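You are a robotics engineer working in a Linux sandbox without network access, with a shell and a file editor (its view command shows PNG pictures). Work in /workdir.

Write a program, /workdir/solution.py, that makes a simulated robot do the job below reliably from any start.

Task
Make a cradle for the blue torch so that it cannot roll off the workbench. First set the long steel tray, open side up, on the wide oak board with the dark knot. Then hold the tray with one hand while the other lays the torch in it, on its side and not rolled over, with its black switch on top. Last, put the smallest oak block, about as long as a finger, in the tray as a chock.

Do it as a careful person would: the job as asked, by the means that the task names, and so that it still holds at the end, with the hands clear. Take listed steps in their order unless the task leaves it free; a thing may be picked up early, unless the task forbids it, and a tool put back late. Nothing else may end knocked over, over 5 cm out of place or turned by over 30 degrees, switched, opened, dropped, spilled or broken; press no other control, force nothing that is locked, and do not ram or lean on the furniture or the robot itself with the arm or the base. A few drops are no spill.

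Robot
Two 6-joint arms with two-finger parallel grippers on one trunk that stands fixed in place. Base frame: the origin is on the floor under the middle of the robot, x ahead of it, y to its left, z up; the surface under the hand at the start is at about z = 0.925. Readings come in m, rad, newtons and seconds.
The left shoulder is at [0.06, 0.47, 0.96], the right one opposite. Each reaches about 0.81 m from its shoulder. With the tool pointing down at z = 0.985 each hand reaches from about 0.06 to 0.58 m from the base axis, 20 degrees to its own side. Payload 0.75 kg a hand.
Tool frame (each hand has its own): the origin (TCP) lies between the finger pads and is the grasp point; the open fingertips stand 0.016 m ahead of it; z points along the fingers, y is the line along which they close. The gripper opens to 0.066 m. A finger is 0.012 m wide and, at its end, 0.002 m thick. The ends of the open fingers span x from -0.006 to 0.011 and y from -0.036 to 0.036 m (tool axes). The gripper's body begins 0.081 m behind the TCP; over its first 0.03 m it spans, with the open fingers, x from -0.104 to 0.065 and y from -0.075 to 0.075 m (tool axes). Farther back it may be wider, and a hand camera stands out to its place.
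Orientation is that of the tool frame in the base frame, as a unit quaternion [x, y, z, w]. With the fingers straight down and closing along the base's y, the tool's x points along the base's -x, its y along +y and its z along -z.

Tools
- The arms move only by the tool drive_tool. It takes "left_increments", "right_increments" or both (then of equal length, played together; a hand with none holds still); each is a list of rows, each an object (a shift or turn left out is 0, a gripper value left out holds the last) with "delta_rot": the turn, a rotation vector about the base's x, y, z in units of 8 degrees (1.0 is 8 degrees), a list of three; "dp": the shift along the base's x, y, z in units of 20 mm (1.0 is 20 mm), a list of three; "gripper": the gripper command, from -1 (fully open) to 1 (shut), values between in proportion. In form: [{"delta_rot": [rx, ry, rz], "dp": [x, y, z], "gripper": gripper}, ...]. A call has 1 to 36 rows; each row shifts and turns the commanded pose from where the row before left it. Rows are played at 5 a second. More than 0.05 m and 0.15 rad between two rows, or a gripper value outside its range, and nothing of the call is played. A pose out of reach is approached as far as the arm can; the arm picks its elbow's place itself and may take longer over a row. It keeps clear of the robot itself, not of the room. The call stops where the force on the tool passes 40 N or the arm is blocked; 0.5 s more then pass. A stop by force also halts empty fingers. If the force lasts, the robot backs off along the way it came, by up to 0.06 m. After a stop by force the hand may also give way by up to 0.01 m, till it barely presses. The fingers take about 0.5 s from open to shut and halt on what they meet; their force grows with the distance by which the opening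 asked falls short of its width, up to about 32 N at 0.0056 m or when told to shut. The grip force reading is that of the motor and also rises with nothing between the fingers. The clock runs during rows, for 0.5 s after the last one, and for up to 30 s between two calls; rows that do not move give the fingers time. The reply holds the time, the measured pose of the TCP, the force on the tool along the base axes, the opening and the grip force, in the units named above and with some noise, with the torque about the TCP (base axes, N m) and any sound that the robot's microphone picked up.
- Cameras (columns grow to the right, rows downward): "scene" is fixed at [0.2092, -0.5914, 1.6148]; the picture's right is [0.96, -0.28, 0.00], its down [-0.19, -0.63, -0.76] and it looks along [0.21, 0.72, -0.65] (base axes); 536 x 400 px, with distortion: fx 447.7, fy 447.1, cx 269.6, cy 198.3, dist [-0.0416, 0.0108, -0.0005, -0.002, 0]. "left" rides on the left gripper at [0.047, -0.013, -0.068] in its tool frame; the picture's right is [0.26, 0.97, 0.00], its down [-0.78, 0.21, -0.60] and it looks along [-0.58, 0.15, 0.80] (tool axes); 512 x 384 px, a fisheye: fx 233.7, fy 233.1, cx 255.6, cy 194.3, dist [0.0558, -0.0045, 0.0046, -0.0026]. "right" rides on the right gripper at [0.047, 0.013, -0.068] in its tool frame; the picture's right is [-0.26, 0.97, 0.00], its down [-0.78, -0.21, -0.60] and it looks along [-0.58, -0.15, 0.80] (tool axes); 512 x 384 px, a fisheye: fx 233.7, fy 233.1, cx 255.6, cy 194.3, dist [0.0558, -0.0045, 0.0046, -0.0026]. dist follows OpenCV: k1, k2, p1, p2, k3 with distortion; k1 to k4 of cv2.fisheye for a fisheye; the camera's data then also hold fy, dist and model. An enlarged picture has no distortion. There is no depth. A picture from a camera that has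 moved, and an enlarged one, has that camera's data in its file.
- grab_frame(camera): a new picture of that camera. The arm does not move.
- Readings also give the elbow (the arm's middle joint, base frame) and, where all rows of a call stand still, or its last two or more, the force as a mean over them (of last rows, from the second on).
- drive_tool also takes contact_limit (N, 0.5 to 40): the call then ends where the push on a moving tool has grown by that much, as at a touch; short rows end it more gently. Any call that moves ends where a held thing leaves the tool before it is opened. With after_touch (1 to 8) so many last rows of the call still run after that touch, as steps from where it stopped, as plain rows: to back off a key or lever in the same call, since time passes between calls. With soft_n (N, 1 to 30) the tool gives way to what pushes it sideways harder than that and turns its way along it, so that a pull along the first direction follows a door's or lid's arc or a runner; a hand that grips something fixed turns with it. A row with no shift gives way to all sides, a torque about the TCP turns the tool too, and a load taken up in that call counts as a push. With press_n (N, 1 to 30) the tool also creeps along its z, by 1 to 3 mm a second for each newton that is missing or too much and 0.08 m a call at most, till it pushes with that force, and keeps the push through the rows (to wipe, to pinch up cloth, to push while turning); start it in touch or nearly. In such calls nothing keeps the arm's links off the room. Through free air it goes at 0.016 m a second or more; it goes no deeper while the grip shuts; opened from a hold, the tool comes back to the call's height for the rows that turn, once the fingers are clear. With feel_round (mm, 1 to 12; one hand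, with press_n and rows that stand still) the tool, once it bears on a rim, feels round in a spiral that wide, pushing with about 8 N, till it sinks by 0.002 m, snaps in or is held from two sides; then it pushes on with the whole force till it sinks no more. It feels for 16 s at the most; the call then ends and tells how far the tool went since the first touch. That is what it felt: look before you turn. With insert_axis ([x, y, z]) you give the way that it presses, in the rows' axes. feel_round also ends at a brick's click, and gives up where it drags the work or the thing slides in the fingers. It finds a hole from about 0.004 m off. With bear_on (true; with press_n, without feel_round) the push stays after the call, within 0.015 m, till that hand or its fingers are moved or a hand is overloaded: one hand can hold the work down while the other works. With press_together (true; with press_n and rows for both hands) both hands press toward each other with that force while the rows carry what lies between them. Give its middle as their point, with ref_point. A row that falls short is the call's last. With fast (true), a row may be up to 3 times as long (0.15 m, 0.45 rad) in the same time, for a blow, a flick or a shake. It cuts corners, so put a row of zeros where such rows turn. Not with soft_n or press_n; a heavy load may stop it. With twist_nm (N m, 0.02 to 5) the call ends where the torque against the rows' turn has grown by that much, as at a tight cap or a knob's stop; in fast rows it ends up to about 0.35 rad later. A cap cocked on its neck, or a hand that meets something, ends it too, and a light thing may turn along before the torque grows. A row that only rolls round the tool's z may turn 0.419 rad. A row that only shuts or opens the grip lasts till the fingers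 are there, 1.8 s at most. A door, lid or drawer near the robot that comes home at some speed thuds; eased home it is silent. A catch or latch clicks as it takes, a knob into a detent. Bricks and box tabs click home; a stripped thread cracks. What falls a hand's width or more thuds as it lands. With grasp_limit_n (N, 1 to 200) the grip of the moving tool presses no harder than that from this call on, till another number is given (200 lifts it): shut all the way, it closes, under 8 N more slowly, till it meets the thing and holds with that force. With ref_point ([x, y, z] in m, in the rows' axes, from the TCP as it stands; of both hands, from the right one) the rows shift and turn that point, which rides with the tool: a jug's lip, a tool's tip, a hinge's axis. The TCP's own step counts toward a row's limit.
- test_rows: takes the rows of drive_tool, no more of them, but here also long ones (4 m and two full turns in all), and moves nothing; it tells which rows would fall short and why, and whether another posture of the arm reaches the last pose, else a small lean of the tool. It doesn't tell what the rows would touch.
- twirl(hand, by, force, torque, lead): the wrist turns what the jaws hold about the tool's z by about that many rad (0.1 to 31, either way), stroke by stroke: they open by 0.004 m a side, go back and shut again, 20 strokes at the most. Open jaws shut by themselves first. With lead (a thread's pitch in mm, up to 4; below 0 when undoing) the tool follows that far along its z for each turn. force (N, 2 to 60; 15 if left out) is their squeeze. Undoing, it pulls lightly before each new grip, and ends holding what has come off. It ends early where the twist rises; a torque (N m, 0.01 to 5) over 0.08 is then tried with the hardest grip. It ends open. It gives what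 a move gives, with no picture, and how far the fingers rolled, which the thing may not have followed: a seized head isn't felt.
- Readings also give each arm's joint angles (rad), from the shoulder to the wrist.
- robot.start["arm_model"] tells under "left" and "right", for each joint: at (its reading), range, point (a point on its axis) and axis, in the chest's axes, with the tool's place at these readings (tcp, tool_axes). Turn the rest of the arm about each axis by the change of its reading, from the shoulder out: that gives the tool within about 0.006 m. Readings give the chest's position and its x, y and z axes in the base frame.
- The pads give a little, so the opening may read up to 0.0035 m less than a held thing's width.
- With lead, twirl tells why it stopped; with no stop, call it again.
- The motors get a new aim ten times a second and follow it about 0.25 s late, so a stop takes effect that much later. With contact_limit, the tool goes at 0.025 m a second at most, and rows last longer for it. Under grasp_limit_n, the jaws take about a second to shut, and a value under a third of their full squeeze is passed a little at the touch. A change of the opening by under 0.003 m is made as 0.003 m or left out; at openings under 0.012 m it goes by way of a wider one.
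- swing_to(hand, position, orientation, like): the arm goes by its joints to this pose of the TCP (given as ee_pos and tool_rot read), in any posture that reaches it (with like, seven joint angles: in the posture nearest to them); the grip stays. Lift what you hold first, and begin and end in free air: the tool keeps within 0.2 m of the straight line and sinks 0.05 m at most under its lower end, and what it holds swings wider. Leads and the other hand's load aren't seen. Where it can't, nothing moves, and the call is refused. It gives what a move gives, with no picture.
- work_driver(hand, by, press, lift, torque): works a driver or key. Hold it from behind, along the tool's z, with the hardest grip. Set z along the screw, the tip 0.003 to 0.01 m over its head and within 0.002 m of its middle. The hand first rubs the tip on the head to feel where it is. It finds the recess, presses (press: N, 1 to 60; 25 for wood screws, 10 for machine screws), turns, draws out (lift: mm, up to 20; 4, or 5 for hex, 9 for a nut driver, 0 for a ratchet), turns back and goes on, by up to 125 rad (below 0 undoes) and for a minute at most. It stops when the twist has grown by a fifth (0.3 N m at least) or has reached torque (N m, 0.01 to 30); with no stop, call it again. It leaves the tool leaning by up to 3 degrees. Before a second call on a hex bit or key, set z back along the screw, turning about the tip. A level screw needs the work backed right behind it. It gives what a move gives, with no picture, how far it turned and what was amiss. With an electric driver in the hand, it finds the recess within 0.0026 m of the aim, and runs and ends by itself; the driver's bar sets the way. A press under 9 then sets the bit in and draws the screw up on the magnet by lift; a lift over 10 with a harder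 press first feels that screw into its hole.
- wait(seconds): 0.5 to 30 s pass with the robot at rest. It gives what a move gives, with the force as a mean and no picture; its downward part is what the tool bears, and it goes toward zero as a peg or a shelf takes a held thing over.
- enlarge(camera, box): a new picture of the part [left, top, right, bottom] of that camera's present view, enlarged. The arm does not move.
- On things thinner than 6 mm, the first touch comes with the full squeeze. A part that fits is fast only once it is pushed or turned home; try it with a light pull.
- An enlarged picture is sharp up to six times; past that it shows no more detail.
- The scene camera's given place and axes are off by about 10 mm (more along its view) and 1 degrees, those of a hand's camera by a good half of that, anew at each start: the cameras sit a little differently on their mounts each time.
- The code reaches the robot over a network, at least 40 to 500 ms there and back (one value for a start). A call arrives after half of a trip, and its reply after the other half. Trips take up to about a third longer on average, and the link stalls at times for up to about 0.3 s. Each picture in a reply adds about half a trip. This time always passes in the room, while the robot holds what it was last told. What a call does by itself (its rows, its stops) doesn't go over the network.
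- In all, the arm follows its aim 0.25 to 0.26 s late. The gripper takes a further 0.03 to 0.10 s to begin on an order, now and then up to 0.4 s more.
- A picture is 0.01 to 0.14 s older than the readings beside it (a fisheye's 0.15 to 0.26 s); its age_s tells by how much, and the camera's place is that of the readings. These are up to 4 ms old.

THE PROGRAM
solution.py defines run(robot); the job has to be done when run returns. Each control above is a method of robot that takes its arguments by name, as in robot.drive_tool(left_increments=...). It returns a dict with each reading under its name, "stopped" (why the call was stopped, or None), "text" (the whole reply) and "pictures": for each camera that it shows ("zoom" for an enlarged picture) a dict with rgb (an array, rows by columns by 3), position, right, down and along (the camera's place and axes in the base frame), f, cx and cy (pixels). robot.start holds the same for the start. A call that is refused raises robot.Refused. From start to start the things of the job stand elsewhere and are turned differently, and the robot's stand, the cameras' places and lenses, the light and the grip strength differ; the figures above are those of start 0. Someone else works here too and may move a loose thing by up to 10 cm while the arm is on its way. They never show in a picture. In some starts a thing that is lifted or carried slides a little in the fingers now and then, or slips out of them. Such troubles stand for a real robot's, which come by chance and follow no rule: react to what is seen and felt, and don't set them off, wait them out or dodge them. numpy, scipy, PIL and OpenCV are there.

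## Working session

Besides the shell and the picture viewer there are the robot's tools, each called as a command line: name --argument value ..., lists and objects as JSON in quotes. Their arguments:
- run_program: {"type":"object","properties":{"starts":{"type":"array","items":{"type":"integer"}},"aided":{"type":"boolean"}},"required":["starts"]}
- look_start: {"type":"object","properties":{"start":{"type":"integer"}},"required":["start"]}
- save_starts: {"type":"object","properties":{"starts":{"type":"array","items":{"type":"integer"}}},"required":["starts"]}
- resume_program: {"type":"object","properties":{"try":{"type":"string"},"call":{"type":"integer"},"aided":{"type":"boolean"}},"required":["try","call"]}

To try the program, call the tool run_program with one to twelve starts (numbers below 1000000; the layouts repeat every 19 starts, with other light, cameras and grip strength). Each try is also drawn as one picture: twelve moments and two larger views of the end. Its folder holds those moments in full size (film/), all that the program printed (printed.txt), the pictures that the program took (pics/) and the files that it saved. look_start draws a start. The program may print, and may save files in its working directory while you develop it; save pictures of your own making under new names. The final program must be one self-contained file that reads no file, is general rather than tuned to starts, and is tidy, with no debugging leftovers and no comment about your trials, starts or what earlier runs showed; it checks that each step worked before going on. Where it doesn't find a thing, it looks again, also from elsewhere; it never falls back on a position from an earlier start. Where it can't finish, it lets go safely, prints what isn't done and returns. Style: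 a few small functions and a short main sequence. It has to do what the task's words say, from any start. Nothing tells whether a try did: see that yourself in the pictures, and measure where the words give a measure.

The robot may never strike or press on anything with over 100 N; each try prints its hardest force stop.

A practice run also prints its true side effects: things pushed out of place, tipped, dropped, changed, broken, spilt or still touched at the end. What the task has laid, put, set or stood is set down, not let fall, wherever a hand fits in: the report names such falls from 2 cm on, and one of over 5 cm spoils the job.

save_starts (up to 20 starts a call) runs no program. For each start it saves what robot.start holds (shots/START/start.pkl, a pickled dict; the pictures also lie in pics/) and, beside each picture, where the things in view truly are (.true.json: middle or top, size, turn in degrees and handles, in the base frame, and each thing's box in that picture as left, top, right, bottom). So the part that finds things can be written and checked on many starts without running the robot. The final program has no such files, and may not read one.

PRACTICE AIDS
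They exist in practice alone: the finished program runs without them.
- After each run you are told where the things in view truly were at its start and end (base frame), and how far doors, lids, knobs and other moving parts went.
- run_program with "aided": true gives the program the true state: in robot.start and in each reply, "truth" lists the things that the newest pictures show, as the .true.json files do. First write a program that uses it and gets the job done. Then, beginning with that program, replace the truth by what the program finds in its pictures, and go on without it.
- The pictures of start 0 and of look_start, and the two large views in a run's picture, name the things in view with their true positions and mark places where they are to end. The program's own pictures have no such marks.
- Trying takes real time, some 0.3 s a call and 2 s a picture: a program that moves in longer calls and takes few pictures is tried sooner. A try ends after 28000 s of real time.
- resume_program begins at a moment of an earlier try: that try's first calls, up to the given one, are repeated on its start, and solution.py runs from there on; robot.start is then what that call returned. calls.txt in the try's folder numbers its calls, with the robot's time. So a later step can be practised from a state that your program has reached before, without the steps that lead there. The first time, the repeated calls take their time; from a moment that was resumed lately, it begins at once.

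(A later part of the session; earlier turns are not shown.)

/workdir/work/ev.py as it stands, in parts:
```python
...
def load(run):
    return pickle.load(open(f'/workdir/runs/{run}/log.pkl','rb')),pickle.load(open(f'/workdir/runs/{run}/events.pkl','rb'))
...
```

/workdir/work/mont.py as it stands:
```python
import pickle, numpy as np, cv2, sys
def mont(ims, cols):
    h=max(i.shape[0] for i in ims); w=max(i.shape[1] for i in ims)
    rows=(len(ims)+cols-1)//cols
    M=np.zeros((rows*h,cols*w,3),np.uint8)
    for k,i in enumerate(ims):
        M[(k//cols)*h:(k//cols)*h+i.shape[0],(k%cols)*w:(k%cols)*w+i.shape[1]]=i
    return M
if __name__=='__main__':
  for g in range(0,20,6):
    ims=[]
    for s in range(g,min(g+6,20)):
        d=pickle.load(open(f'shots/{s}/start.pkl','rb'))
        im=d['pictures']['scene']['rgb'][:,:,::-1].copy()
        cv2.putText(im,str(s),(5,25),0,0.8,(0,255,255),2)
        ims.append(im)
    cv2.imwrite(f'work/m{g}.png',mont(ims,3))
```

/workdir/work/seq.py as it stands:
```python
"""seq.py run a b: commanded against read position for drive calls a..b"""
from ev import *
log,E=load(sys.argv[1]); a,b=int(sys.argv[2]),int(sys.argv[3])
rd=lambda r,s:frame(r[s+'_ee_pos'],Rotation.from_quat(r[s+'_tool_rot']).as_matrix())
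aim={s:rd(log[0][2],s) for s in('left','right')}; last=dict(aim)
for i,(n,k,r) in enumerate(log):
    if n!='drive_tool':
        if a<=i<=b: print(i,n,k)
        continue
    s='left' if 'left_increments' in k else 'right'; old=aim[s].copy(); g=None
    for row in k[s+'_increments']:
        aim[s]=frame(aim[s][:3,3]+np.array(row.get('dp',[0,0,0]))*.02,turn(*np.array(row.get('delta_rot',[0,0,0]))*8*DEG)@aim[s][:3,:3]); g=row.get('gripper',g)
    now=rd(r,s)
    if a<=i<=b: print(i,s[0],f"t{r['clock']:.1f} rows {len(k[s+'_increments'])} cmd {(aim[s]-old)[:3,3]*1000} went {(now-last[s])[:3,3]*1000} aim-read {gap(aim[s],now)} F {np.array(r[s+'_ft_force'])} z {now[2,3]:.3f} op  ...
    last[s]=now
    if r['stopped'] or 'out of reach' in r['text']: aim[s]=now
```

```bash
cd /workdir; cat src/50_plan.py src/60_job.py; cat work/build.py
```

```text
# ---------------------------------------------------------------- planning

BENCH = flat(0.5, 0, 0, 0), slab(3, 3, 0, BENCH_Z)
OPENING = {TRAY: 0.028, TORCH: 0.05, BLOCK: 0.05}
UNFIT = 3    # the cost from which a plan will not do


def cheapest(options):
    """The cheapest of some (cost, choices ...) options."""
    return min(options, key=lambda option: option[0])


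def rim_grip(way, pitch):
    """A grip on the tray's left wall, so far along the rim from its middle, leaning as the wall does."""
    bend = max(way - 0.0765, 0) / 0.0345
    return flat(min(way, 0.0765), 0.0265, 0, -bend) @ hand_at((0, 0.0345, 0.024), 0, pitch, -20 * DEG)


def side_grip(thing, x, heading, pitch, roll=0.0):
    """A grip across the torch or the block, as deep as keeps the fingertips off the ground."""
    height, gap = (0.0197, 0.007) if thing is TORCH else (0.01, 0.007)
    pose = frame((x, 0, height), turn(x=roll)) @ hand_at((0, 0, 0), heading, pitch)
    lowest = apply(pose, finger_points(0.044))[:, 2].min()
    return pose @ frame((0, 0, min((gap - 0.009 * abs(roll) - lowest) / pose[2, 2], 0)))


def reach_cost(hand, pose, hover=0.03):
    effort = max(hand.effort(pose), hand.effort(raised(pose, hover)) - 0.1)
    return effort ** 3 + 40 * max(effort - 0.95, 0)


def room_cost(hand, thing, pose):
    """How tight it is for a hand at a grip on a thing."""
    body = clearance(apply(pose, BODY_POINTS), [BENCH, *hand.things()])
    tips = clearance(apply(pose, finger_points(0.046)), hand.things(thing, TRAY))
    return (max(0.02 - body, 0) / 0.014) ** 2 + (max(0.004 - tips, 0) / 0.006) ** 2


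def pose_cost(hand, thing, pose):
    return reach_cost(hand, pose) + room_cost(hand, thing, pose)


class Laying:
    """The ways for the right hand to lay a torch that is rolled by some angle, and for the left to hold the tray."""

    def __init__(self, roll=0.0):
        self.lays, self.holds, costs = [], [], []
        for (x, grip_x, cost), pitch, lean in itertools.product([(0, 0.008, 0), (-0.008, 0, 0.5), (-0.012, -0.012, 2)],
                                                                np.arange(15, 46, 10) * DEG, (0, 12 * DEG)):
            steepest = max(lean, lean + roll, key=abs)
            grip = rolled(lean - steepest) @ side_grip(TORCH, grip_x, 0, pitch, steepest)
            self.lays.append((flat(x, -0.022, FLOOR, 3 * DEG), grip))    # on the right side, which leaves room for the chock
            costs.append(cost + pitch ** 2 + 10 * steepest ** 2 + UNFIT * (abs(steepest) > 27 * DEG))
        self.costs = np.empty((len(costs), 0))
        for way, pitch in itertools.product((0, 0.03, 0.05, 0.07), np.arange(-20, 31, 10) * DEG):
            self.holds.append(rim_grip(way, pitch))
            body = apply(self.holds[-1], BODY_POINTS)
            gaps = [clearance(body, [(raised(spot @ grip, height), solid) for solid in BODY for height in (0, 0.04)])
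                    for spot, grip in self.lays]
            self.costs = np.c_[self.costs, costs + (np.maximum(0.035 - np.array(gaps), 0) / 0.02) ** 2 + pitch ** 2]

    def cheapest(self, left, right, tray, pick_costs=0):
        """The cost, the torch's pose in the tray, the grip on it and the hold, with the tray where the left has it."""
        lay_costs = np.array([reach_cost(right, right.shared(tray) @ spot @ grip) for spot, grip in self.lays])
        beyond = np.array([apply(tray @ hold, BODY_POINTS)[:, 0].max() - tray[0, 3] - 0.1 for hold in self.holds])
        hold_costs = [reach_cost(left, tray @ hold) for hold in self.holds] + (np.maximum(beyond, 0) / 0.03) ** 2
        costs = self.costs + (lay_costs + pick_costs)[:, None] + hold_costs
        lay, hold = np.unravel_index(np.argmin(costs), costs.shape)
        return costs[lay, hold], *self.lays[lay], self.holds[hold]


def plan_tray(left, right):
    """The grip on the tray, and the pose on the board where it suits both arms."""
    board, laying, options = left.places[BOARD], Laying(), []
    picks = [(reach_cost(left, left.places[TRAY] @ grip, 0.06) + pitch ** 2, grip)
             for pitch in np.arange(15, 36, 10) * DEG for grip in [rim_grip(0, pitch)]]
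    shifts = sorted(corners(*[np.linspace(-1.2, 1.2, 7)] * 2, [0]), key=np.linalg.norm)
    for shift, yaw in itertools.product(shifts, np.arange(10, 65, 10) * DEG):
        goal = flat(*apply(board, shift * [0.03, 0.021, 0])[:2], BOARD_Z, yaw)
        cost, grip = cheapest((cost + reach_cost(left, goal @ grip), grip) for cost, grip in picks)
        cost += shift @ shift + 0.8 * abs(wrap(yaw - yaw_of(board), np.pi))
        if not options or cost + laying.costs.min() < cheapest(options)[0]:
            options.append((cost + laying.cheapest(left, right, goal)[0], grip, goal))
    return cheapest(options)[1:]


def plan_torch(left, right, roll):
    """What it adds to the cost to take the torch as it lies, its pose in the tray, the grip on it and the hold."""
    laying, torch = Laying(roll), right.places[TORCH] @ rolled(roll)
    pick_costs = [pose_cost(right, TORCH, torch @ grip) for _, grip in laying.lays]
    cost, *plan = laying.cheapest(left, right, left.places[TRAY], pick_costs)
    return cost - Laying().cheapest(left, right, left.places[TRAY])[0], *plan


def chock_pose(right):
    """The block's pose beside the torch's handle, on the side with more room."""
    torch, tray = right.places[TORCH], right.places[TRAY]
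    x, y, _ = apply(inverse(tray) @ torch, (-0.035, 0, 0))
    return tray @ flat(np.clip(x, -0.05, 0.05), np.clip(y - np.sign(y) * 0.048, -0.03, 0.03), FLOOR, 0)


def plan_block(right):
    """The cost of taking the block straight to the tray, the grip, and the same grip on its pose there."""
    block, goal = right.places[BLOCK], chock_pose(right)
    return cheapest((pose_cost(right, BLOCK, block @ grip) + reach_cost(right, goal @ there) + pitch ** 2, grip, there)
                    for heading, pitch in itertools.product((0, np.pi), np.arange(0, 46, 5) * DEG)
                    for grip, there in [(side_grip(BLOCK, 0, heading, pitch), side_grip(BLOCK, 0, 0, pitch))])


def plan_regrip(right, thing, roll):
    """The grips by which to take a thing and to put it down again, rolled back as far as may be."""
    place, options = right.places[thing], []
    for heading, pitch in itertools.product((0, np.pi), np.arange(0, 46, 15) * DEG):
        if thing is TORCH:
            for lean in np.clip(roll / 2, -30 * DEG, 30 * DEG) * np.array([1, 0.5, 0]):
                x = 0.008 if abs(roll - lean) < 40 * DEG else -0.02
                options.append((pitch ** 2 - 3 * abs(lean), side_grip(TORCH, x, heading, pitch, lean),
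                                side_grip(TORCH, x, heading, pitch, -lean)))
        else:
            for askew, lean in itertools.product(np.arange(-25, 26, 12.5) * DEG, np.arange(-20, 21, 10) * DEG):
                grip = side_grip(BLOCK, 0, heading + askew, pitch, lean)
                options.append((pitch ** 2 + 4 * askew ** 2 + 10 * lean ** 2, grip, flat(0, 0, 0, -askew) @ grip))
    return cheapest((cost + pose_cost(right, thing, place @ grip), grip, after) for cost, grip, after in options)[1:]


def handy_pose(right, thing, grip):
    """A free pose on the bench to put a thing by a grip, from which it is easy to take to the tray."""
    here, options = right.places[thing], []
    points = np.vstack([solid.points for solid in thing.solids])
    spots = [here[:3, 3], *corners(np.arange(0.42, 0.55, 0.04), right.places[BOARD][1, 3] - np.arange(0.17, 0.3, 0.04), [0])]
    for (x, y, _), turned in itertools.product(spots, np.arange(-90, 91, 15) * DEG):
        pose = flat(x, y, BENCH_Z, right.bearing(flat(x, y, 0, 0)) + turned)
        tight = max(0.04 - clearance(apply(pose, points), right.things(thing)), 0)
        cost = (tight / 0.012) ** 2 + 4 * np.linalg.norm((pose - here)[:2, 3]) + 20 * max(0.4 - x, 0) + 0.3 * turned ** 2
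        if not options or cost < cheapest(options)[0]:
            cost += sum(pose_cost(right, thing, pose @ g) for g in (grip, side_grip(thing, 0, 0, 30 * DEG)))
            options.append((cost, pose))
    return cheapest(options)[1]


# ---------------------------------------------------------------- the job

def torch_roll(right, picture):
    """How far the torch is rolled; if no side shows the switch, it is underneath."""
    for swing in (0.9, -0.9, None):
        roll = switch_roll(right.view(TORCH, picture), right.places[TORCH])
        if roll is not None or swing is None:
            return np.pi if roll is None else roll
        right.move(right.vantage(raised(right.places[TORCH], TORCH.level), 30, swing))
        picture = right.picture()
        right.track(TORCH, picture)


def rearrange(right, thing, roll=0.0):
    """Put a thing down on the bench so that it is easier to take: nearer, along the arm and less rolled."""
    grip, after = plan_regrip(right, thing, roll)
    right.take(thing, grip, 0.046)
    start, goal = right.origin, handy_pose(right, thing, after)
    height = start[2, 3] + 0.05
    right.carry(levelled(start, height))
    right.held = right.held @ grip @ inverse(after)
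    right.carry(levelled(goal, height))
    right.set_down(goal, 0.016)


def bring_over_tray(right, goal):
    """Lift the load over the tray's rim and bring it in lengthwise; returns a picture from there."""
    height = goal[2, 3] + 0.05
    right.carry(raised(right.pose @ right.held, height - right.origin[2, 3]))
    if apart(right.origin, goal) > 0.08:
        right.carry(levelled(goal @ frame((-0.08, 0, 0)), height))
    right.carry(levelled(goal, height - 0.01), tolerance=0.008)
    return right.picture()


def set_tray(left, right):
    left.spot(TRAY)
    right.places[TRAY] = right.shared(left.places[TRAY])
    right.spot(BOARD, 25)
    left.places[BOARD] = left.shared(right.places[BOARD])
    grip, goal = plan_tray(left, right)
    left.take(TRAY, grip, OPENING[TRAY])
    left.carry(levelled(left.origin, BOARD_Z + 0.03), raised(goal, 0.03))
    picture = right.picture()
    hanging = right.in_the_air(TRAY, picture, right.shared(left.places[TRAY]))
    if hanging is None:
        raise Trouble("the tray does not hang as it should")
    right.places[TRAY], left.held = hanging, inverse(left.pose) @ left.shared(hanging)
    if not right.still_sees(BOARD, picture):
        raise Trouble("the board is not where it was")
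    left.set_down(goal, 0.025)


def lay_torch(left, right):
    for _ in range(6):
        roll = torch_roll(right, right.spot(TORCH))
        cost, spot, grip, hold = plan_torch(left, right, roll)
        if cost < UNFIT:
            break
        rearrange(right, TORCH, roll)
    else:
        raise Trouble("the torch cannot be taken upright")
    right.take(TORCH, rolled(roll) @ grip, OPENING[TORCH])
    right.held = right.held @ rolled(roll)
    left.reach_for(TRAY, hold, OPENING[TRAY])
    left.clasp(TRAY, 6)
    if apart(right.shared(left.places[TRAY]), right.places[TRAY]) > 0.015:
        right.places[TRAY] = right.shared(left.places[TRAY])
    goal = right.places[TRAY] @ spot
    right.follow_load(bring_over_tray(right, goal))
    right.set_down(goal, 0.014)
    left.let_go(0.025)
    left.park()


def put_block(left, right):
    for _ in range(3):
        right.spot(BLOCK)
        cost, grip, there = plan_block(right)
        if cost < UNFIT:
            break
        rearrange(right, BLOCK)
    else:
        raise Trouble("the block is out of reach")
    right.take(BLOCK, grip, OPENING[BLOCK])
    flip = grip @ inverse(there)
    right.held, right.origin = right.held @ flip, right.origin @ flip
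    picture = bring_over_tray(right, chock_pose(right))
    right.follow_load(picture)
    if not right.still_sees(TRAY, picture):
        raise Trouble("the tray is not where it was")
    right.set_down(chock_pose(right), 0.008)


def tray_is_set(right, picture):
    board = right.places[BOARD]
    return (right.find(TRAY, picture, flat(*board[:2, 3], BOARD_Z, 0.7), 0.06, np.pi / 2)
            and lies_over(right.places[TRAY], board, 0.055, 0.04) and right.still_sees(BOARD, picture))


def lies_in_tray(right, picture, thing):
    tray = right.places[TRAY]
    return right.find(thing, picture, tray, 0.06, thing.period / 2) and right.places[thing][2, 3] == tray[2, 3] + FLOOR


def torch_is_laid(right, picture):
    roll = switch_roll(right.view(TORCH, picture), right.places[TORCH]) if lies_in_tray(right, picture, TORCH) else None
    return roll is not None and abs(roll) < 15 * DEG


def block_is_in(right, picture):
    return lies_in_tray(right, picture, BLOCK)


STEPS = [(set_tray, tray_is_set, "the tray is not on the board"),
         (lay_torch, torch_is_laid, "the torch does not lie in the tray with its switch on top"),
         (put_block, block_is_in, "the block is not in the tray")]


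def steps_that_hold(right, count):
    """How many of the first steps are seen to hold, from over the board."""
    done = 0
    for swing in (0, 0.5, -0.5):
        if done < count:
            right.move(right.vantage(raised(right.places[BOARD], 0.05), 25, swing))
            picture = right.picture()
        while done < count and STEPS[done][1](right, picture):
            done += 1
    return done


def run(robot):
    places = {thing: scene_places(robot.start["pictures"]["scene"], thing, 1)[0] for thing in (BOARD, TRAY, TORCH, BLOCK)}
    left, right = Hand(robot, "left", places), Hand(robot, "right", places)
    left.other, right.other = right, left
    left.get_bearings()
    left.spot(TRAY)
    right.get_bearings()
    done = 0
    for _ in range(12):
        try:
            STEPS[done][0](left, right)
            done = steps_that_hold(right, done + 1)
        except Trouble as trouble:
            print(f"Trying again: {trouble}.")
            right.put_back()
            left.put_back()
            done = steps_that_hold(right, done)
        if done == len(STEPS):
            break
    right.park()
    for _, _, lack in STEPS[done:]:
        print(f"Not done: {lack}.")
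import glob,sys
parts=sorted(glob.glob('/workdir/src/*.py'))
src=''.join(open(p).read() for p in parts).rstrip()+'\n'
open('/workdir/work/core.py','w').write(src)
if len(sys.argv)>1:
    extra=''.join('\n\n'+open(a).read() for a in sys.argv[1:] if a!='final')
    open('/workdir/solution.py','w').write(src+extra)
```

```bash
cd /workdir; cat work/trace.py; echo ------; cat work/dbg.py; echo ------; cat work/ev.py; echo; ls runs | tail -20
```

```text
"""dev wrapper: logs calls and prints belief against truth"""
import traceback,time as _time
_run=run; RB=[None]; EVENTS=[]
def _n(): return len(RB[0].log)-1
def _say(*a): print(f"[{_n()}]",*a)
def _truth(name):
    rb=RB[0]
    if name not in rb.truth or 'centre' not in rb.truth[name]: return ''
    t=rb.truth[name]; return f"T({t['centre'][0]:.3f},{t['centre'][1]:.3f},z{t['foot_top_z'][0]:.3f} y{t['yaw']+NAMES[t['name']][1]:.0f} t{t['tilt']:.0f})"
def _p(p): return f"({p[0,3]:.3f},{p[1,3]:.3f},z{p[2,3]:.3f} y{yaw_of(p)/DEG:.0f} r{np.arcsin(p[2,1])/DEG:.0f} p{-np.arcsin(p[2,0])/DEG:.0f})"
def _ang(g):
    y=g[:3,1]
    return f"x{g[0,3]*1000:.0f} hd{np.arctan2(-y[0],y[1])/DEG:.0f} p{np.arcsin(g[2,0]/np.hypot(g[2,0],g[2,2]))/-DEG:.0f} r{np.arcsin(y[2])/DEG:.0f}"
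_LAST=[None]
_bf=best_fit
def best_fit(view,thing,guess,pivot,slack,spread,yaw_spread):
    r=_bf(view,thing,guess,pivot,slack,spread,yaw_spread)
    EVENTS.append(dict(n=_n(),pic=RB[0].picno(view.picture),cam=view.pose,covers=[(p,s.points) for p,s in view.covers],thing=thing.name,cue=thing.cue,mirrored=thing.mirrored,guess=guess,pivot=pivot,slack=slack,spread=spread,yaw_spread=yaw_spread,fit=r[1] and (r[1].skew@r[1].pose)))
    if r[1] and (_LAST[0] is None or r[0]>_LAST[0][0]): _LAST[0]=r
    return r
def _q():
    r=_LAST[0]; _LAST[0]=None
    return '' if r is None else f"m{r[1].matched:.2f} s{r[1].support:.2f} st{r[1].strain:.1f}"
Rec.picno=lambda s,pic:next((i for i,(n,k,r) in enumerate(s.log) if any(p is pic for p in r.get('pictures',{}).values())),-1)
def _wrap(owner,name,after):
    f=getattr(owner,name) if owner else globals()[name]
    def g(*a,**k):
        try: r=f(*a,**k)
        except Trouble as e:
            if not getattr(e,'told',0): _say('TROUBLE',name,e); e.told=1
            raise
        t=after(r,*a,**k)
        if t: _say(t)
        return r
    if owner: setattr(owner,name,g)
    else: globals()[name]=g
_wrap(Hand,'find',lambda r,h,th,*a,**k:f"{h.side[0]} find {th.name} "+(f"{_p(h.places[th])} {_q()}" if r else 'NO')+f" {_truth(th.name)}")
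_wrap(Hand,'in_the_air',lambda r,h,th,pic,guess:f"{h.side[0]} air {th.name} {'NO' if r is None else _p(r)} guess {_p(guess)} {_q()} {_truth(th.name)}")
_wrap(Hand,'clasp',lambda r,h,th,*a:f"{h.side[0]} clasp {th.name} {h.opening:.4f} rel {(inverse(h.places[th])@h.pose)[:3,3]*1000} {_ang(inverse(h.places[th])@h.pose)}")
_wrap(Hand,'sink',lambda r,h,p,*a:f"{h.side[0]} down {gap(h.pose,p)} aim {(h.aim-h.reading)[2,3]*1000:.0f} open {h.opening:.4f}")
_wrap(Hand,'get_bearings',lambda r,h:f"{h.side[0]} bearings {h.wrist_offsets/DEG} rise {h.rise*1000:.0f} mount {h.mount[:3,3]*1000}")
_wrap(None,'switch_roll',lambda r,*a:f"roll {r if r is None else round(r/DEG)}")
_wrap(None,'plan_tray',lambda r,l,_:f"plan tray {_ang(r[0])} {_p(r[1])} off {(r[1]-l.places[BOARD])[:2,3]*1000}")
_wrap(None,'plan_torch',lambda r,*a:f"plan torch c{r[0]:.1f} x{r[1][0,3]*1000:.0f} {_ang(r[2])} hold {_ang(r[3])}")
_wrap(None,'plan_block',lambda r,*a:f"plan block c{r[0]:.1f} {_ang(r[1])}")
_wrap(None,'plan_regrip',lambda r,*a:f"plan regrip {_ang(r[0])} -> {_ang(r[1])}")
_wrap(None,'handy_pose',lambda r,*a:f"handy {_p(r)}")
_wrap(None,'steps_that_hold',lambda r,h,c:f'HOLD {r} of {c}')
_wrap(Hand,'still_sees',lambda r,h,th,p:f'still {th.name} {r}')
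_wrap(Hand,'move',lambda *a,**k:None)
_wrap(Hand,'carry',lambda *a,**k:None)
def run(robot):
    import sys,io
    RB[0]=rb=Rec(robot); out=sys.stdout; sys.stdout=buf=io.StringIO(); t0=_time.time()
    try: _run(rb)
    except Exception: traceback.print_exc(file=buf,limit=-3)
    finally:
        sys.stdout=out; rb.save(); pickle.dump(EVENTS,open('events.pkl','wb')); open('trace.txt','w').write(buf.getvalue())
        print(' | '.join(l for l in buf.getvalue().split('\n') if l and (l[0]!='[' or 'regrip' in l))[-700:])
        print('calls',_n(),'clock',[r['clock'] for _,_,r in rb.log if 'clock' in r][-1],f'real {_time.time()-t0:.0f}')
------
"""development helpers appended to experiments"""
import pickle
np.set_printoptions(precision=1,suppress=True,linewidth=200)
NAMES={'magnetic parts tray':('tray',90),'thick oak sample':('board',90),'torch':('torch',0),'oak scrap':('block',0)}
class Rec:
    def __init__(s, robot):
        s.r=robot; s.start=robot.start; s.Refused=robot.Refused; s.log=[('start',{},robot.start)]; s.truth={}; s.note(robot.start)
    def note(s,r):
        for t in r.get('truth',[]):
            if t['name'] in NAMES: s.truth[NAMES[t['name']][0]]=t
    def __getattr__(s,name):
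        def f(**k):
            r=getattr(s.r,name)(**k); s.log.append((name,k,r)); s.note(r)
            if r.get('stopped'): print('   STOP',len(s.log)-1,r['stopped'])
            if 'out of reach' in r['text']: print('   SHORT',len(s.log)-1,[l for l in r['text'].split('\n') if 'out of reach' in l])
            return r
        return f
    def save(s): pickle.dump(s.log,open('log.pkl','wb'))
    def pose(s,n):
        t=s.truth[n]; return flat(*t['centre'][:2],t['foot_top_z'][0],(t['yaw']+NAMES[t['name']][1])*DEG)
    def say(s,n):
        t=s.truth[n]; return f"{n} {t['centre']} yaw {t['yaw']} tilt {t['tilt']} z {t['foot_top_z']}"
def gap(a,b): 
    return f"{(a[:3,3]-b[:3,3])*1000}mm {turn_vector(a[:3,:3]@b[:3,:3].T)/DEG}deg"
def zoom_at(rb,p,half=45):
    u=View(rb.start['pictures']['scene']).project(np.array(p)); u=np.clip(u,[half*1.33,half],[535-half*1.33,399-half])
    return rb.enlarge(camera='scene',box=[int(u[0]-half*1.33),int(u[1]-half),int(u[0]+half*1.33),int(u[1]+half)])
------
"""offline helpers: replay the fits of a logged run"""
import sys; sys.path.insert(0,'/workdir/work')
from core import *
exec(open('/workdir/work/dbg.py').read())
from mont import mont
THINGS={t.name:t for t in (TRAY,BOARD,TORCH,BLOCK)}
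class Fake:
    def __init__(s,r): s.start=r; s.pic=None
def load(run):
    return pickle.load(open(f'/workdir/runs/{run}/log.pkl','rb')),pickle.load(open(f'/workdir/runs/{run}/events.pkl','rb'))
def view_of(log,e):
    pic=list(log[e['pic']][2]['pictures'].values())[0]
    return View(pic,e['cam']@inverse(View(pic).pose),[(p,Solid(s)) for p,s in e['covers']])
def thing_of(e): return ON_STEEL[THINGS[e['thing']]] if e['cue']=='warm' or e.get('mirrored') else THINGS[e['thing']]
def draw(view,items,scale=2,im=None):
    if im is None: im=cv2.resize(view.picture['rgb'][...,::-1],None,fx=scale,fy=scale,interpolation=cv2.INTER_CUBIC)
    for th,pose,col in items:
        P=th.outline(pose,view.eye)[0]
        if not len(P): continue
        for u,sh in zip(view.project(P),view.shows(P)):
            if np.all(np.abs(u)<3000): cv2.circle(im,tuple(np.rint(((u+.5)*scale-.5)*8).astype(int)),8 if sh else 4,col if sh else (128,128,128),-1,cv2.LINE_AA,3)
    return im
if __name__=='__main__':
    # ev.py run n n n ...: overlays of guess (red) and fit (green)
    import os
    ims=[]; sc=float(os.environ.get('SC',1.25))
    for a in sys.argv[1:]:
        if '_' in a: log,E=load(a); run_=a; continue
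        es=[e for e in E if e['n']==int(a)]; v=view_of(log,es[0]); im=None
        for e in es:
            v=view_of(log,e); im=draw(v,[(thing_of(e),e['guess'],(0,0,255))]*(e['fit'] is None)+[(thing_of(e),e['fit'],(0,255,0))]*(e['fit'] is not None),sc,im)
        cv2.putText(im,f'{run_} {a}',(5,18),0,0.55,(0,255,255),1); ims.append(im)
    cv2.imwrite('/workdir/work/s.png',mont(ims,min(len(ims),int(os.environ.get('COLS',2)))))

011_start0
011_start1
011_start12
011_start17
011_start2
011_start6
012_start16
012_start8
013_start16
013_start9
014_start0
014_start12
014_start18
014_start9
015_start1
015_start11
015_start17
015_start2
015_start4
015_start6
```

```bash
cd /workdir; cat runs/015_start17/trace.txt | cut -c1-220 | head -90
```

```text
[3] l find board (0.532,0.100,z0.925 y0 r0 p-0) m0.80 s0.84 st0.5 T(0.530,0.096,z0.925 y0 t0)
[5] l find board (0.534,0.102,z0.925 y1 r0 p-0) m0.85 s0.85 st0.0 T(0.530,0.096,z0.925 y0 t0)
[5] l bearings [ 1.9  0.4 -0.4] rise 2 mount [ 1.8 -2.  -6.5]
[7] l find tray (0.521,0.305,z0.925 y0 r0 p-0) m0.96 s0.96 st0.2 T(0.521,0.298,z0.925 y0 t0)
[10] r find board (0.538,0.092,z0.925 y-2 r0 p-0) m0.93 s0.93 st0.7 T(0.530,0.096,z0.925 y0 t0)
[11] r find board (0.530,0.099,z0.925 y1 r0 p-0) m0.93 s0.93 st0.0 T(0.530,0.096,z0.925 y0 t0)
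[11] r bearings [ 0.4  0.2 -2.6] rise 8 mount [ 4.9 -0.6 -2.1]
[13] l find tray (0.521,0.306,z0.925 y0 r0 p-0) m0.96 s0.96 st0.1 T(0.521,0.298,z0.925 y0 t0)
[14] r find board (0.530,0.099,z0.925 y1 r0 p-0) m0.92 s0.92 st0.1 T(0.530,0.096,z0.925 y0 t0)
[14] plan tray x0 hd-0 p15 r-20 (0.522,0.094,z0.963 y30 r0 p-0) off [-11.9  -8.5]
[17] l find tray (0.519,0.306,z0.925 y0 r0 p-0) m0.56 s0.97 st0.4 T(0.521,0.298,z0.925 y0 t0)
[19] l find tray (0.518,0.305,z0.925 y0 r0 p-0) m0.47 s0.97 st0.1 T(0.521,0.298,z0.925 y0 t0)
[22] l down [-0.4  0.6 -0.3]mm [ 0.2  0.1 -0. ]deg aim 0 open 0.0280
[23] l clasp tray 0.0025 rel [-0.5 60.2 23.7] x-0 hd-0 p15 r-20
   STOP 24 stopped in row 7 (left hand): the held thing left the tool; the commanded pose is now the measured one
[24] TROUBLE carry the tray slipped out of the fingers
Trying again: the tray slipped out of the fingers.
[32] HOLD 0 of 0
[34] l find tray (0.519,0.302,z0.925 y1 r0 p-0) m0.96 s0.96 st0.4 T(0.519,0.293,z0.925 y0 t0)
[36] r find board (0.529,0.099,z0.925 y1 r0 p-0) m0.93 s0.93 st0.2 T(0.530,0.096,z0.925 y0 t0)
[36] plan tray x0 hd-0 p15 r-20 (0.522,0.094,z0.963 y30 r0 p-0) off [-11.9  -8.6]
[40] l find tray (0.518,0.301,z0.925 y0 r0 p-0) m0.55 s0.97 st0.4 T(0.519,0.293,z0.925 y0 t0)
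[42] l find tray (0.516,0.301,z0.925 y1 r0 p-0) m0.48 s0.99 st0.1 T(0.519,0.293,z0.925 y0 t0)
[45] l down [-0.3 -0.4 -0.5]mm [ 0.   0.2 -0. ]deg aim -8 open 0.0279
[46] l clasp tray 0.0025 rel [-0.4 60.  23.3] x-0 hd-0 p15 r-20
   STOP 47 stopped in row 7 (left hand): the held thing left the tool; the commanded pose is now the measured one
[47] TROUBLE carry the tray slipped out of the fingers
Trying again: the tray slipped out of the fingers.
[55] HOLD 0 of 0
[57] l find tray (0.517,0.296,z0.925 y2 r0 p-0) m0.96 s0.96 st0.2 T(0.517,0.287,z0.925 y1 t0)
[59] r find board (0.530,0.099,z0.925 y1 r0 p-0) m0.94 s0.94 st0.1 T(0.530,0.096,z0.925 y0 t0)
[59] plan tray x0 hd-0 p15 r-20 (0.522,0.094,z0.963 y30 r0 p-0) off [-11.9  -8.5]
[63] l find tray (0.516,0.296,z0.925 y2 r0 p-0) m0.55 s0.96 st0.3 T(0.517,0.287,z0.925 y1 t0)
[65] l find tray (0.516,0.295,z0.925 y2 r0 p-0) m0.48 s0.99 st0.1 T(0.517,0.287,z0.925 y1 t0)
[68] l down [-1.   0.2 -0.1]mm [-0.3  0.1 -0.1]deg aim -8 open 0.0280
[69] l clasp tray 0.0026 rel [-0.6 60.4 23.7] x-1 hd-0 p15 r-20
[72] r air tray (0.528,0.096,z0.998 y30 r0 p1) guess (0.517,0.093,z0.996 y30 r1 p-0) m0.69 s0.78 st0.4 T(0.520,0.089,z0.997 y29 t0)
[72] still board True
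[79] l down [ 0.7 -1.5  2.5]mm [-1.5 -1.5  0.1]deg aim -5 open 0.0024
[82] r find tray (0.514,0.085,z0.963 y30 r0 p-0) m0.72 s0.72 st0.4 T(0.510,0.080,z0.963 y29 t0)
[82] still board True
[82] HOLD 1 of 1
[84] r find torch (0.406,-0.084,z0.925 y142 r0 p-0) m1.00 s1.00 st0.3 T(0.408,-0.088,z0.925 y141 t0)
[84] roll -2
[84] plan torch c1.2 x-8 x-6 hd0 p45 r12 hold x70 hd-0 p10 r-20
[87] r find torch (0.405,-0.081,z0.925 y142 r0 p-0) m0.68 s1.00 st1.9 T(0.408,-0.088,z0.925 y141 t0)
[89] r find torch (0.403,-0.081,z0.925 y142 r0 p-0) m0.75 s1.00 st0.5 T(0.408,-0.088,z0.925 y141 t0)
[92] r down [1.1 2.1 0.5]mm [ 0.3 -0.6 -0.1]deg aim -6 open 0.0500
[93] r clasp torch 0.0286 rel [-6.  -3.3 26.2] x-6 hd-0 p45 r10
[96] l find tray (0.514,0.088,z0.963 y30 r0 p-0) m0.45 s0.97 st0.3 T(0.510,0.080,z0.963 y29 t0)
[99] l find tray (0.515,0.089,z0.963 y30 r0 p-0) m0.37 s1.00 st0.2 T(0.510,0.080,z0.963 y29 t0)
[103] l down [-1.3  0.6  0.5]mm [-0.4 -0.5  0. ]deg aim 8 open 0.0274
[104] l clasp tray 0.0028 rel [68.4 62.5 25.1] x68 hd-0 p10 r-20
[110] r air torch (0.516,0.058,z1.008 y32 r1 p-1) guess (0.516,0.060,z1.007 y33 r-0 p-0) m0.44 s0.70 st0.2 T(0.506,0.054,z1.010 y31 t2)
[115] r down [ 0.8  1.1 -3.2]mm [ 0.1 -0.1  0.3]deg aim 13 open 0.0283
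[125] r find tray (0.512,0.086,z0.963 y31 r0 p-0) m0.64 s0.76 st1.9 T(0.510,0.082,z0.963 y29 t0)
[125] still board True
[125] r find torch (0.510,0.059,z0.967 y33 r0 p-0) m0.86 s0.86 st0.3 T(0.509,0.058,z0.967 y31 t0)
[125] roll -7
[125] HOLD 2 of 2
[127] r find block (0.570,-0.163,z0.925 y47 r0 p-0) m0.76 s0.76 st0.5 T(0.571,-0.167,z0.925 y-134 t0)
[127] plan block c1.2 x-13 hd-0 p45 r0
[130] r find block (0.573,-0.166,z0.925 y46 r0 p-0) m0.63 s1.00 st0.5 T(0.571,-0.167,z0.925 y-134 t0)
[132] r find block (0.573,-0.167,z0.925 y46 r0 p-0) m0.95 s0.99 st0.5 T(0.571,-0.167,z0.925 y-134 t0)
[137] r down [-0.6  0.2 -0.7]mm [0.1 0.  0.4]deg aim -11 open 0.0503
[138] r clasp block 0.0288 rel [-14.1   0.1  22. ] x-14 hd0 p45 r0
[143] r air block (0.459,0.080,z1.008 y31 r0 p0) guess (0.458,0.079,z1.007 y31 r-0 p0) m0.44 s0.80 st0.1 T(0.455,0.080,z1.010 y-150 t1)
[143] still tray True
[148] r down [-0.5  0.4 -0.7]mm [-0.1 -0.   0.1]deg aim 8 open 0.0288
[152] r find tray (0.512,0.087,z0.963 y30 r0 p-0) m0.56 s0.74 st1.2 T(0.509,0.082,z0.963 y29 t0)
[152] still board True
[152] r find torch (0.510,0.059,z0.967 y32 r0 p-0) m0.91 s0.91 st0.3 T(0.509,0.058,z0.967 y31 t0)
[152] roll -7
[152] r find block (0.452,0.086,z0.967 y30 r0 p-0) m1.00 s1.00 st0.5 T(0.452,0.084,z0.967 y-150 t0)
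[152] HOLD 3 of 3
```

```bash
cd /workdir; ls runs/015_start17 runs/015_start17/film | head -50; sed -n 20,52p runs/015_start17/calls.txt | cut -c1-200; cd work; python3 seq.py 015_start17 21 26;  python3 seq.py 015_start17 45 49; python3 seq.py 015_start17 68 73; python3 - <<'E'
import pickle
log=pickle.load(open('/workdir/runs/015_start17/log.pkl','rb'))
for n in (23,24,46,47,69,70): print(n,log[n][2]['text'][:900].replace('\n',' | '),'\n')
E
```

```text
runs/015_start17:
calls.txt
events.pkl
film
film.png
log.pkl
pics
printed.txt
solution.py
trace.txt

runs/015_start17/film:
00_0s.png
01_25s.png
02_56s.png
03_75s.png
04_93s.png
05_118s.png
06_154s.png
07_188s.png
08_222s.png
09_265s.png
10_328s.png
11_375s.png
20 54.0 s drive_tool
21 55.9 s drive_tool
22 57.5 s drive_tool
23 59.4 s drive_tool
24 62.2 s drive_tool
25 63.8 s drive_tool
26 68.4 s drive_tool
27 70.1 s drive_tool
28 71.9 s drive_tool
29 74.7 s drive_tool
30 76.4 s drive_tool
31 79.9 s drive_tool
32 82.6 s drive_tool
33 85.2 s drive_tool
34 85.8 s grab_frame
35 92.8 s drive_tool
36 93.3 s grab_frame
37 103.4 s drive_tool
38 105.1 s drive_tool
39 106.9 s drive_tool
40 107.6 s grab_frame
41 110.6 s drive_tool
42 111.1 s grab_frame
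43 114.1 s drive_tool
44 116.0 s drive_tool
45 117.7 s drive_tool
46 119.5 s drive_tool
47 122.3 s drive_tool
48 124.0 s drive_tool
49 128.6 s drive_tool
50 130.3 s drive_tool
51 132.2 s drive_tool
52 134.7 s drive_tool
21 l t55.9 rows 4 cmd [  0.5   0.7 -12.2] went [  0.7   0.4 -13.5] aim-read [ 1.3  1.3 -0.3]mm [-0.7 -0.1 -0.2]deg F [1.3 0.  7.1] z 0.957 op 0.0280   
22 l t57.5 rows 3 cmd [-0.1  0.5 -5.8] went [-0.5  1.1 -6.1] aim-read [1.7 0.6 0. ]mm [-0.9 -0.2 -0.2]deg F [ 2.5 -0.3  5.7] z 0.951 op 0.0280   
23 l t59.4 rows 3 cmd [0. 0. 0.] went [ 0.  -1.3  0. ] aim-read [1.7 1.9 0. ]mm [-0.6 -0.1 -0. ]deg F [-3.4 -1.2  5.8] z 0.951 op 0.0025 g1.00  
24 l t62.2 rows 7 cmd [-2.2 -2.8 76.2] went [-1.3 -0.6 53.7] aim-read [ 0.8 -0.3 22.5]mm [-1.  -2.5 -0.4]deg F [-4.2 -0.1 -3.3] z 1.005 op 0.0000  stopped in row 7 (left hand): the held thing left the tool; the commanded pose is now the measured one 
25 r t63.8 rows 3 cmd [0. 0. 0.] went [ 0.  -2.3  6.3] aim-read [-1.7  1.3 10.1]mm [ 0.5 -1.7 -0.3]deg F [-3.7 -4.4 -3.1] z 1.088 op 0.0660 g-1.00  
26 r t68.4 rows 18 cmd [-113.8 -311.    32.3] went [-110.2 -308.9   37.3] aim-read [-5.3 -0.9  5. ]mm [-0.2 -1.6  0.2]deg F [13.5  9.7  7.6] z 1.125 op 0.0660   
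45 l t117.7 rows 3 cmd [-0.7 -0.4 -6.8] went [-0.9 -0.7 -7.3] aim-read [-0.5 -1.4 -8.5]mm [-0.1  0.8 -0.5]deg F [0.5 1.1 7.5] z 0.951 op 0.0279   
46 l t119.5 rows 3 cmd [0. 0. 0.] went [-0.1 -0.6 -0.2] aim-read [-0.4 -0.8 -8.3]mm [ 0.1  0.7 -0.1]deg F [-1.6 -0.3  7. ] z 0.951 op 0.0025 g1.00  
47 l t122.3 rows 7 cmd [-0.2 -0.1 84.5] went [ 0.2 -2.  61.1] aim-read [-0.8  1.1 15.1]mm [-0.2 -1.5  0.2]deg F [-2.3 -0.7 -1.6] z 1.012 op 0.0000  stopped in row 7 (left hand): the held thing left the tool; the commanded pose is now the measured one 
48 r t124.0 rows 3 cmd [0. 0. 0.] went [0.3 3.4 0.9] aim-read [-0.   1.6  4.3]mm [ 0.2 -1.5 -0.3]deg F [-1.7 -3.3 -2.5] z 1.086 op 0.0660 g-1.00  
49 r t128.6 rows 18 cmd [-124.6 -303.5   40.3] went [-120.4 -300.7   47.3] aim-read [-4.2 -1.2 -2.7]mm [-0.4 -1.1  0.4]deg F [12.1  8.2  8. ] z 1.133 op 0.0660   
68 l t179.1 rows 3 cmd [ 0.8  1.5 -7.2] went [-0.1  1.8 -7.4] aim-read [ 1.3  1.1 -8. ]mm [0.2 0.8 0.2]deg F [ 2.4 -0.8  7.1] z 0.951 op 0.0280   
69 l t181.0 rows 3 cmd [0. 0. 0.] went [ 0.4 -0.8 -0.1] aim-read [ 0.9  1.9 -7.9]mm [0.3 0.9 0.2]deg F [-0.4 -0.3  7.3] z 0.951 op 0.0026 g1.00  
70 l t183.4 rows 7 cmd [-1.5 -2.8 84.1] went [-0.8 -0.3 55. ] aim-read [ 0.2 -0.6 21.2]mm [-0.6 -2.6  0. ]deg F [  2.   -1.1 -12.4] z 1.006 op 0.0024   
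71 l t187.7 rows 16 cmd [ -26.5 -209.3   -2.8] went [ -27.2 -207.9   14.9] aim-read [ 0.9 -2.   3.5]mm [-1.2 -0.3 -0.1]deg F [-14.5  14.6 -10.2] z 1.021 op 0.0024   
72 grab_frame {'camera': 'right'}
73 l t190.9 rows 4 cmd [-10.4  -6.4 -19.5] went [ -9.7  -7.8 -24. ] aim-read [ 0.2 -0.6  8. ]mm [-1.7 -0.5 -0.2]deg F [ 9.  -7.4  2.4] z 0.997 op 0.0024   
23 clock: 59.4 | left_ee_pos: [0.519, 0.3608, 0.9511] | left_tool_rot: [-0.029, 0.973, -0.187, 0.132] | left_ft_force: [-3.4, -1.2, 5.8] | left_mean force: [-2.12, -0.88, 5.72] | left_wrist_torque: [0.36, 0.14, 0.05] | left_opening: 0.0025 | left_finger_force: 32.7 | left_joint angles: [0.094, 0.234, 0.0, 1.705, 0.424, 0.925, -0.058] | left_elbow: [0.187, 0.4579, 1.2379] | right_ee_pos: [0.4262, -0.0111, 1.0876] | right_tool_rot: [-0.416, 0.862, 0.134, 0.255] | right_ft_force: [4.1, 5.8, 1.0] | right_mean force: [4.53, 6.05, 0.82] | right_wrist_torque: [-0.02, 0.05, -0.06] | right_opening: 0.066 | right_finger_force: 0.0 | right_joint angles: [0.888, 0.436, 0.0, 0.976, 0.026, 1.145, -0.016] | right_elbow: [0.174, -0.33, 1.207] | left joints allow a turn about the tool's z of: [2.967, -2.967] | chest position: [-0.0003, 0.0, 0.9601] | chest axes: [[1.0, 0.0, 0.0001], [0.0, 1.0, 0.0001], [-0.0001, -0.0001, 1.0]] 

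24 clock: 62.2 | left_ee_pos: [0.5177, 0.3602, 1.0048] | left_tool_rot: [-0.032, 0.977, -0.179, 0.111] | left_ft_force: [-4.2, -0.1, -3.3] | left_wrist_torque: [0.01, -0.36, 0.11] | left_opening: 0.0 | left_finger_force: 25.6 | left_joint angles: [0.099, 0.206, 0.0, 1.55, 0.36, 1.134, 0.052] | left_elbow: [0.1792, 0.458, 1.2419] | right_ee_pos: [0.4266, -0.0111, 1.0878] | right_tool_rot: [-0.416, 0.862, 0.134, 0.255] | right_ft_force: [-4.0, -4.9, -4.0] | right_wrist_torque: [0.17, -0.12, 0.02] | right_opening: 0.066 | right_finger_force: 0.1 | right_joint angles: [0.888, 0.436, 0.0, 0.976, 0.026, 1.145, -0.016] | right_elbow: [0.174, -0.33, 1.207] | left joints allow a turn about the tool's z of: [2.967, -2.967] | chest position: [-0.0002, 0.0001, 0.9601] | chest axes: [[1.0, 0.0, 0.0], [0.0, 1.0, 0.0], [0.0, 0.0, 1.0]] | stopped in row 7 (left hand): the held thing left the tool; the commanded pose is now the measured one 

46 clock: 119.5 | left_ee_pos: [0.5165, 0.3561, 0.9508] | left_tool_rot: [-0.033, 0.973, -0.187, 0.131] | left_ft_force: [-1.6, -0.3, 7.0] | left_mean force: [-1.23, 0.25, 6.92] | left_wrist_torque: [0.39, 0.3, 0.0] | left_opening: 0.0025 | left_finger_force: 32.9 | left_joint angles: [0.106, 0.229, 0.0, 1.716, 0.422, 0.916, -0.038] | left_elbow: [0.1849, 0.457, 1.2391] | right_ee_pos: [0.4357, -0.0191, 1.0863] | right_tool_rot: [-0.388, 0.874, 0.136, 0.26] | right_ft_force: [-3.9, -4.7, -1.0] | right_mean force: [-3.89, -4.51, -0.89] | right_wrist_torque: [-0.02, 0.01, -0.02] | right_opening: 0.066 | right_finger_force: 0.1 | right_joint angles: [0.869, 0.426, 0.0, 0.998, 0.019, 1.122, 0.03] | right_elbow: [0.1749, -0.3341, 1.2079] | left joints allow a turn about the tool's z of: [2.967, -2.967] | chest position: [-0.0003, 0.0001, 0.9601] | chest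 axes: [[1.0, 0.0, 0.0001], [0.0, 1.0, 0.0001], [-0.0001, -0.0001, 1.0]] 

47 clock: 122.3 | left_ee_pos: [0.5167, 0.3541, 1.0119] | left_tool_rot: [-0.03, 0.975, -0.187, 0.117] | left_ft_force: [-2.3, -0.7, -1.6] | left_wrist_torque: [0.03, -0.19, 0.04] | left_opening: 0.0 | left_finger_force: 25.8 | left_joint angles: [0.108, 0.192, 0.0, 1.548, 0.374, 1.133, 0.054] | left_elbow: [0.175, 0.458, 1.243] | right_ee_pos: [0.4357, -0.0189, 1.0861] | right_tool_rot: [-0.388, 0.874, 0.136, 0.26] | right_ft_force: [-2.7, -4.6, -3.5] | right_wrist_torque: [0.15, -0.17, -0.01] | right_opening: 0.066 | right_finger_force: 0.0 | right_joint angles: [0.871, 0.428, 0.0, 0.998, 0.019, 1.122, 0.03] | right_elbow: [0.1749, -0.3341, 1.2079] | left joints allow a turn about the tool's z of: [2.967, -2.967] | chest position: [-0.0002, 0.0001, 0.9601] | chest axes: [[1.0, 0.0, 0.0], [0.0, 1.0, 0.0], [0.0, 0.0, 1.0]] | stopped in row 7 (left hand): the held thing left the tool; the commanded pose is now the measured one 

69 clock: 181.0 | left_ee_pos: [0.5153, 0.3502, 0.9508] | left_tool_rot: [-0.043, 0.972, -0.188, 0.134] | left_ft_force: [-0.4, -0.3, 7.3] | left_mean force: [0.12, -0.62, 7.21] | left_wrist_torque: [0.25, 0.5, -0.1] | left_opening: 0.0026 | left_finger_force: 33.3 | left_joint angles: [0.122, 0.222, 0.0, 1.724, 0.419, 0.899, -0.005] | left_elbow: [0.1831, 0.4549, 1.239] | right_ee_pos: [0.435, -0.0198, 1.0942] | right_tool_rot: [-0.388, 0.872, 0.139, 0.263] | right_ft_force: [-6.3, -7.5, -3.6] | right_mean force: [-6.49, -7.66, -3.26] | right_wrist_torque: [0.14, -0.07, 0.05] | right_opening: 0.066 | right_finger_force: 0.0 | right_joint angles: [0.869, 0.419, 0.0, 0.988, 0.023, 1.131, 0.03] | right_elbow: [0.1741, -0.3348, 1.21] | left joints allow a turn about the tool's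 z of: [2.967, -2.967] | chest position: [-0.0003, 0.0, 0.9601] | chest axes: [[1.0, 0.0, 0.0001], [0.0, 1.0, 0.0001], [-0.0001, -0.0001, 1.0]] 

70 clock: 183.4 | left_ee_pos: [0.5145, 0.3499, 1.0058] | left_tool_rot: [-0.043, 0.976, -0.184, 0.111] | left_ft_force: [2.0, -1.1, -12.4] | left_wrist_torque: [0.04, -0.37, 0.13] | left_opening: 0.0024 | left_finger_force: 32.9 | left_joint angles: [0.122, 0.194, 0.0, 1.564, 0.363, 1.119, 0.093] | left_elbow: [0.1751, 0.4559, 1.2429] | right_ee_pos: [0.435, -0.0197, 1.094] | right_tool_rot: [-0.388, 0.872, 0.139, 0.263] | right_ft_force: [-4.7, -6.2, -2.2] | right_wrist_torque: [0.08, -0.05, 0.02] | right_opening: 0.066 | right_finger_force: 0.0 | right_joint angles: [0.869, 0.421, 0.0, 0.988, 0.021, 1.131, 0.03] | right_elbow: [0.1741, -0.3348, 1.21] | left joints allow a turn about the tool's z of: [3.142, -2.967] | chest position: [-0.0002, 0.0001, 0.9601] | chest axes: [[1.0, 0.0, -0.0001], [0.0, 1.0, 0.0], [0.0001, 0.0, 1.0]] 
```

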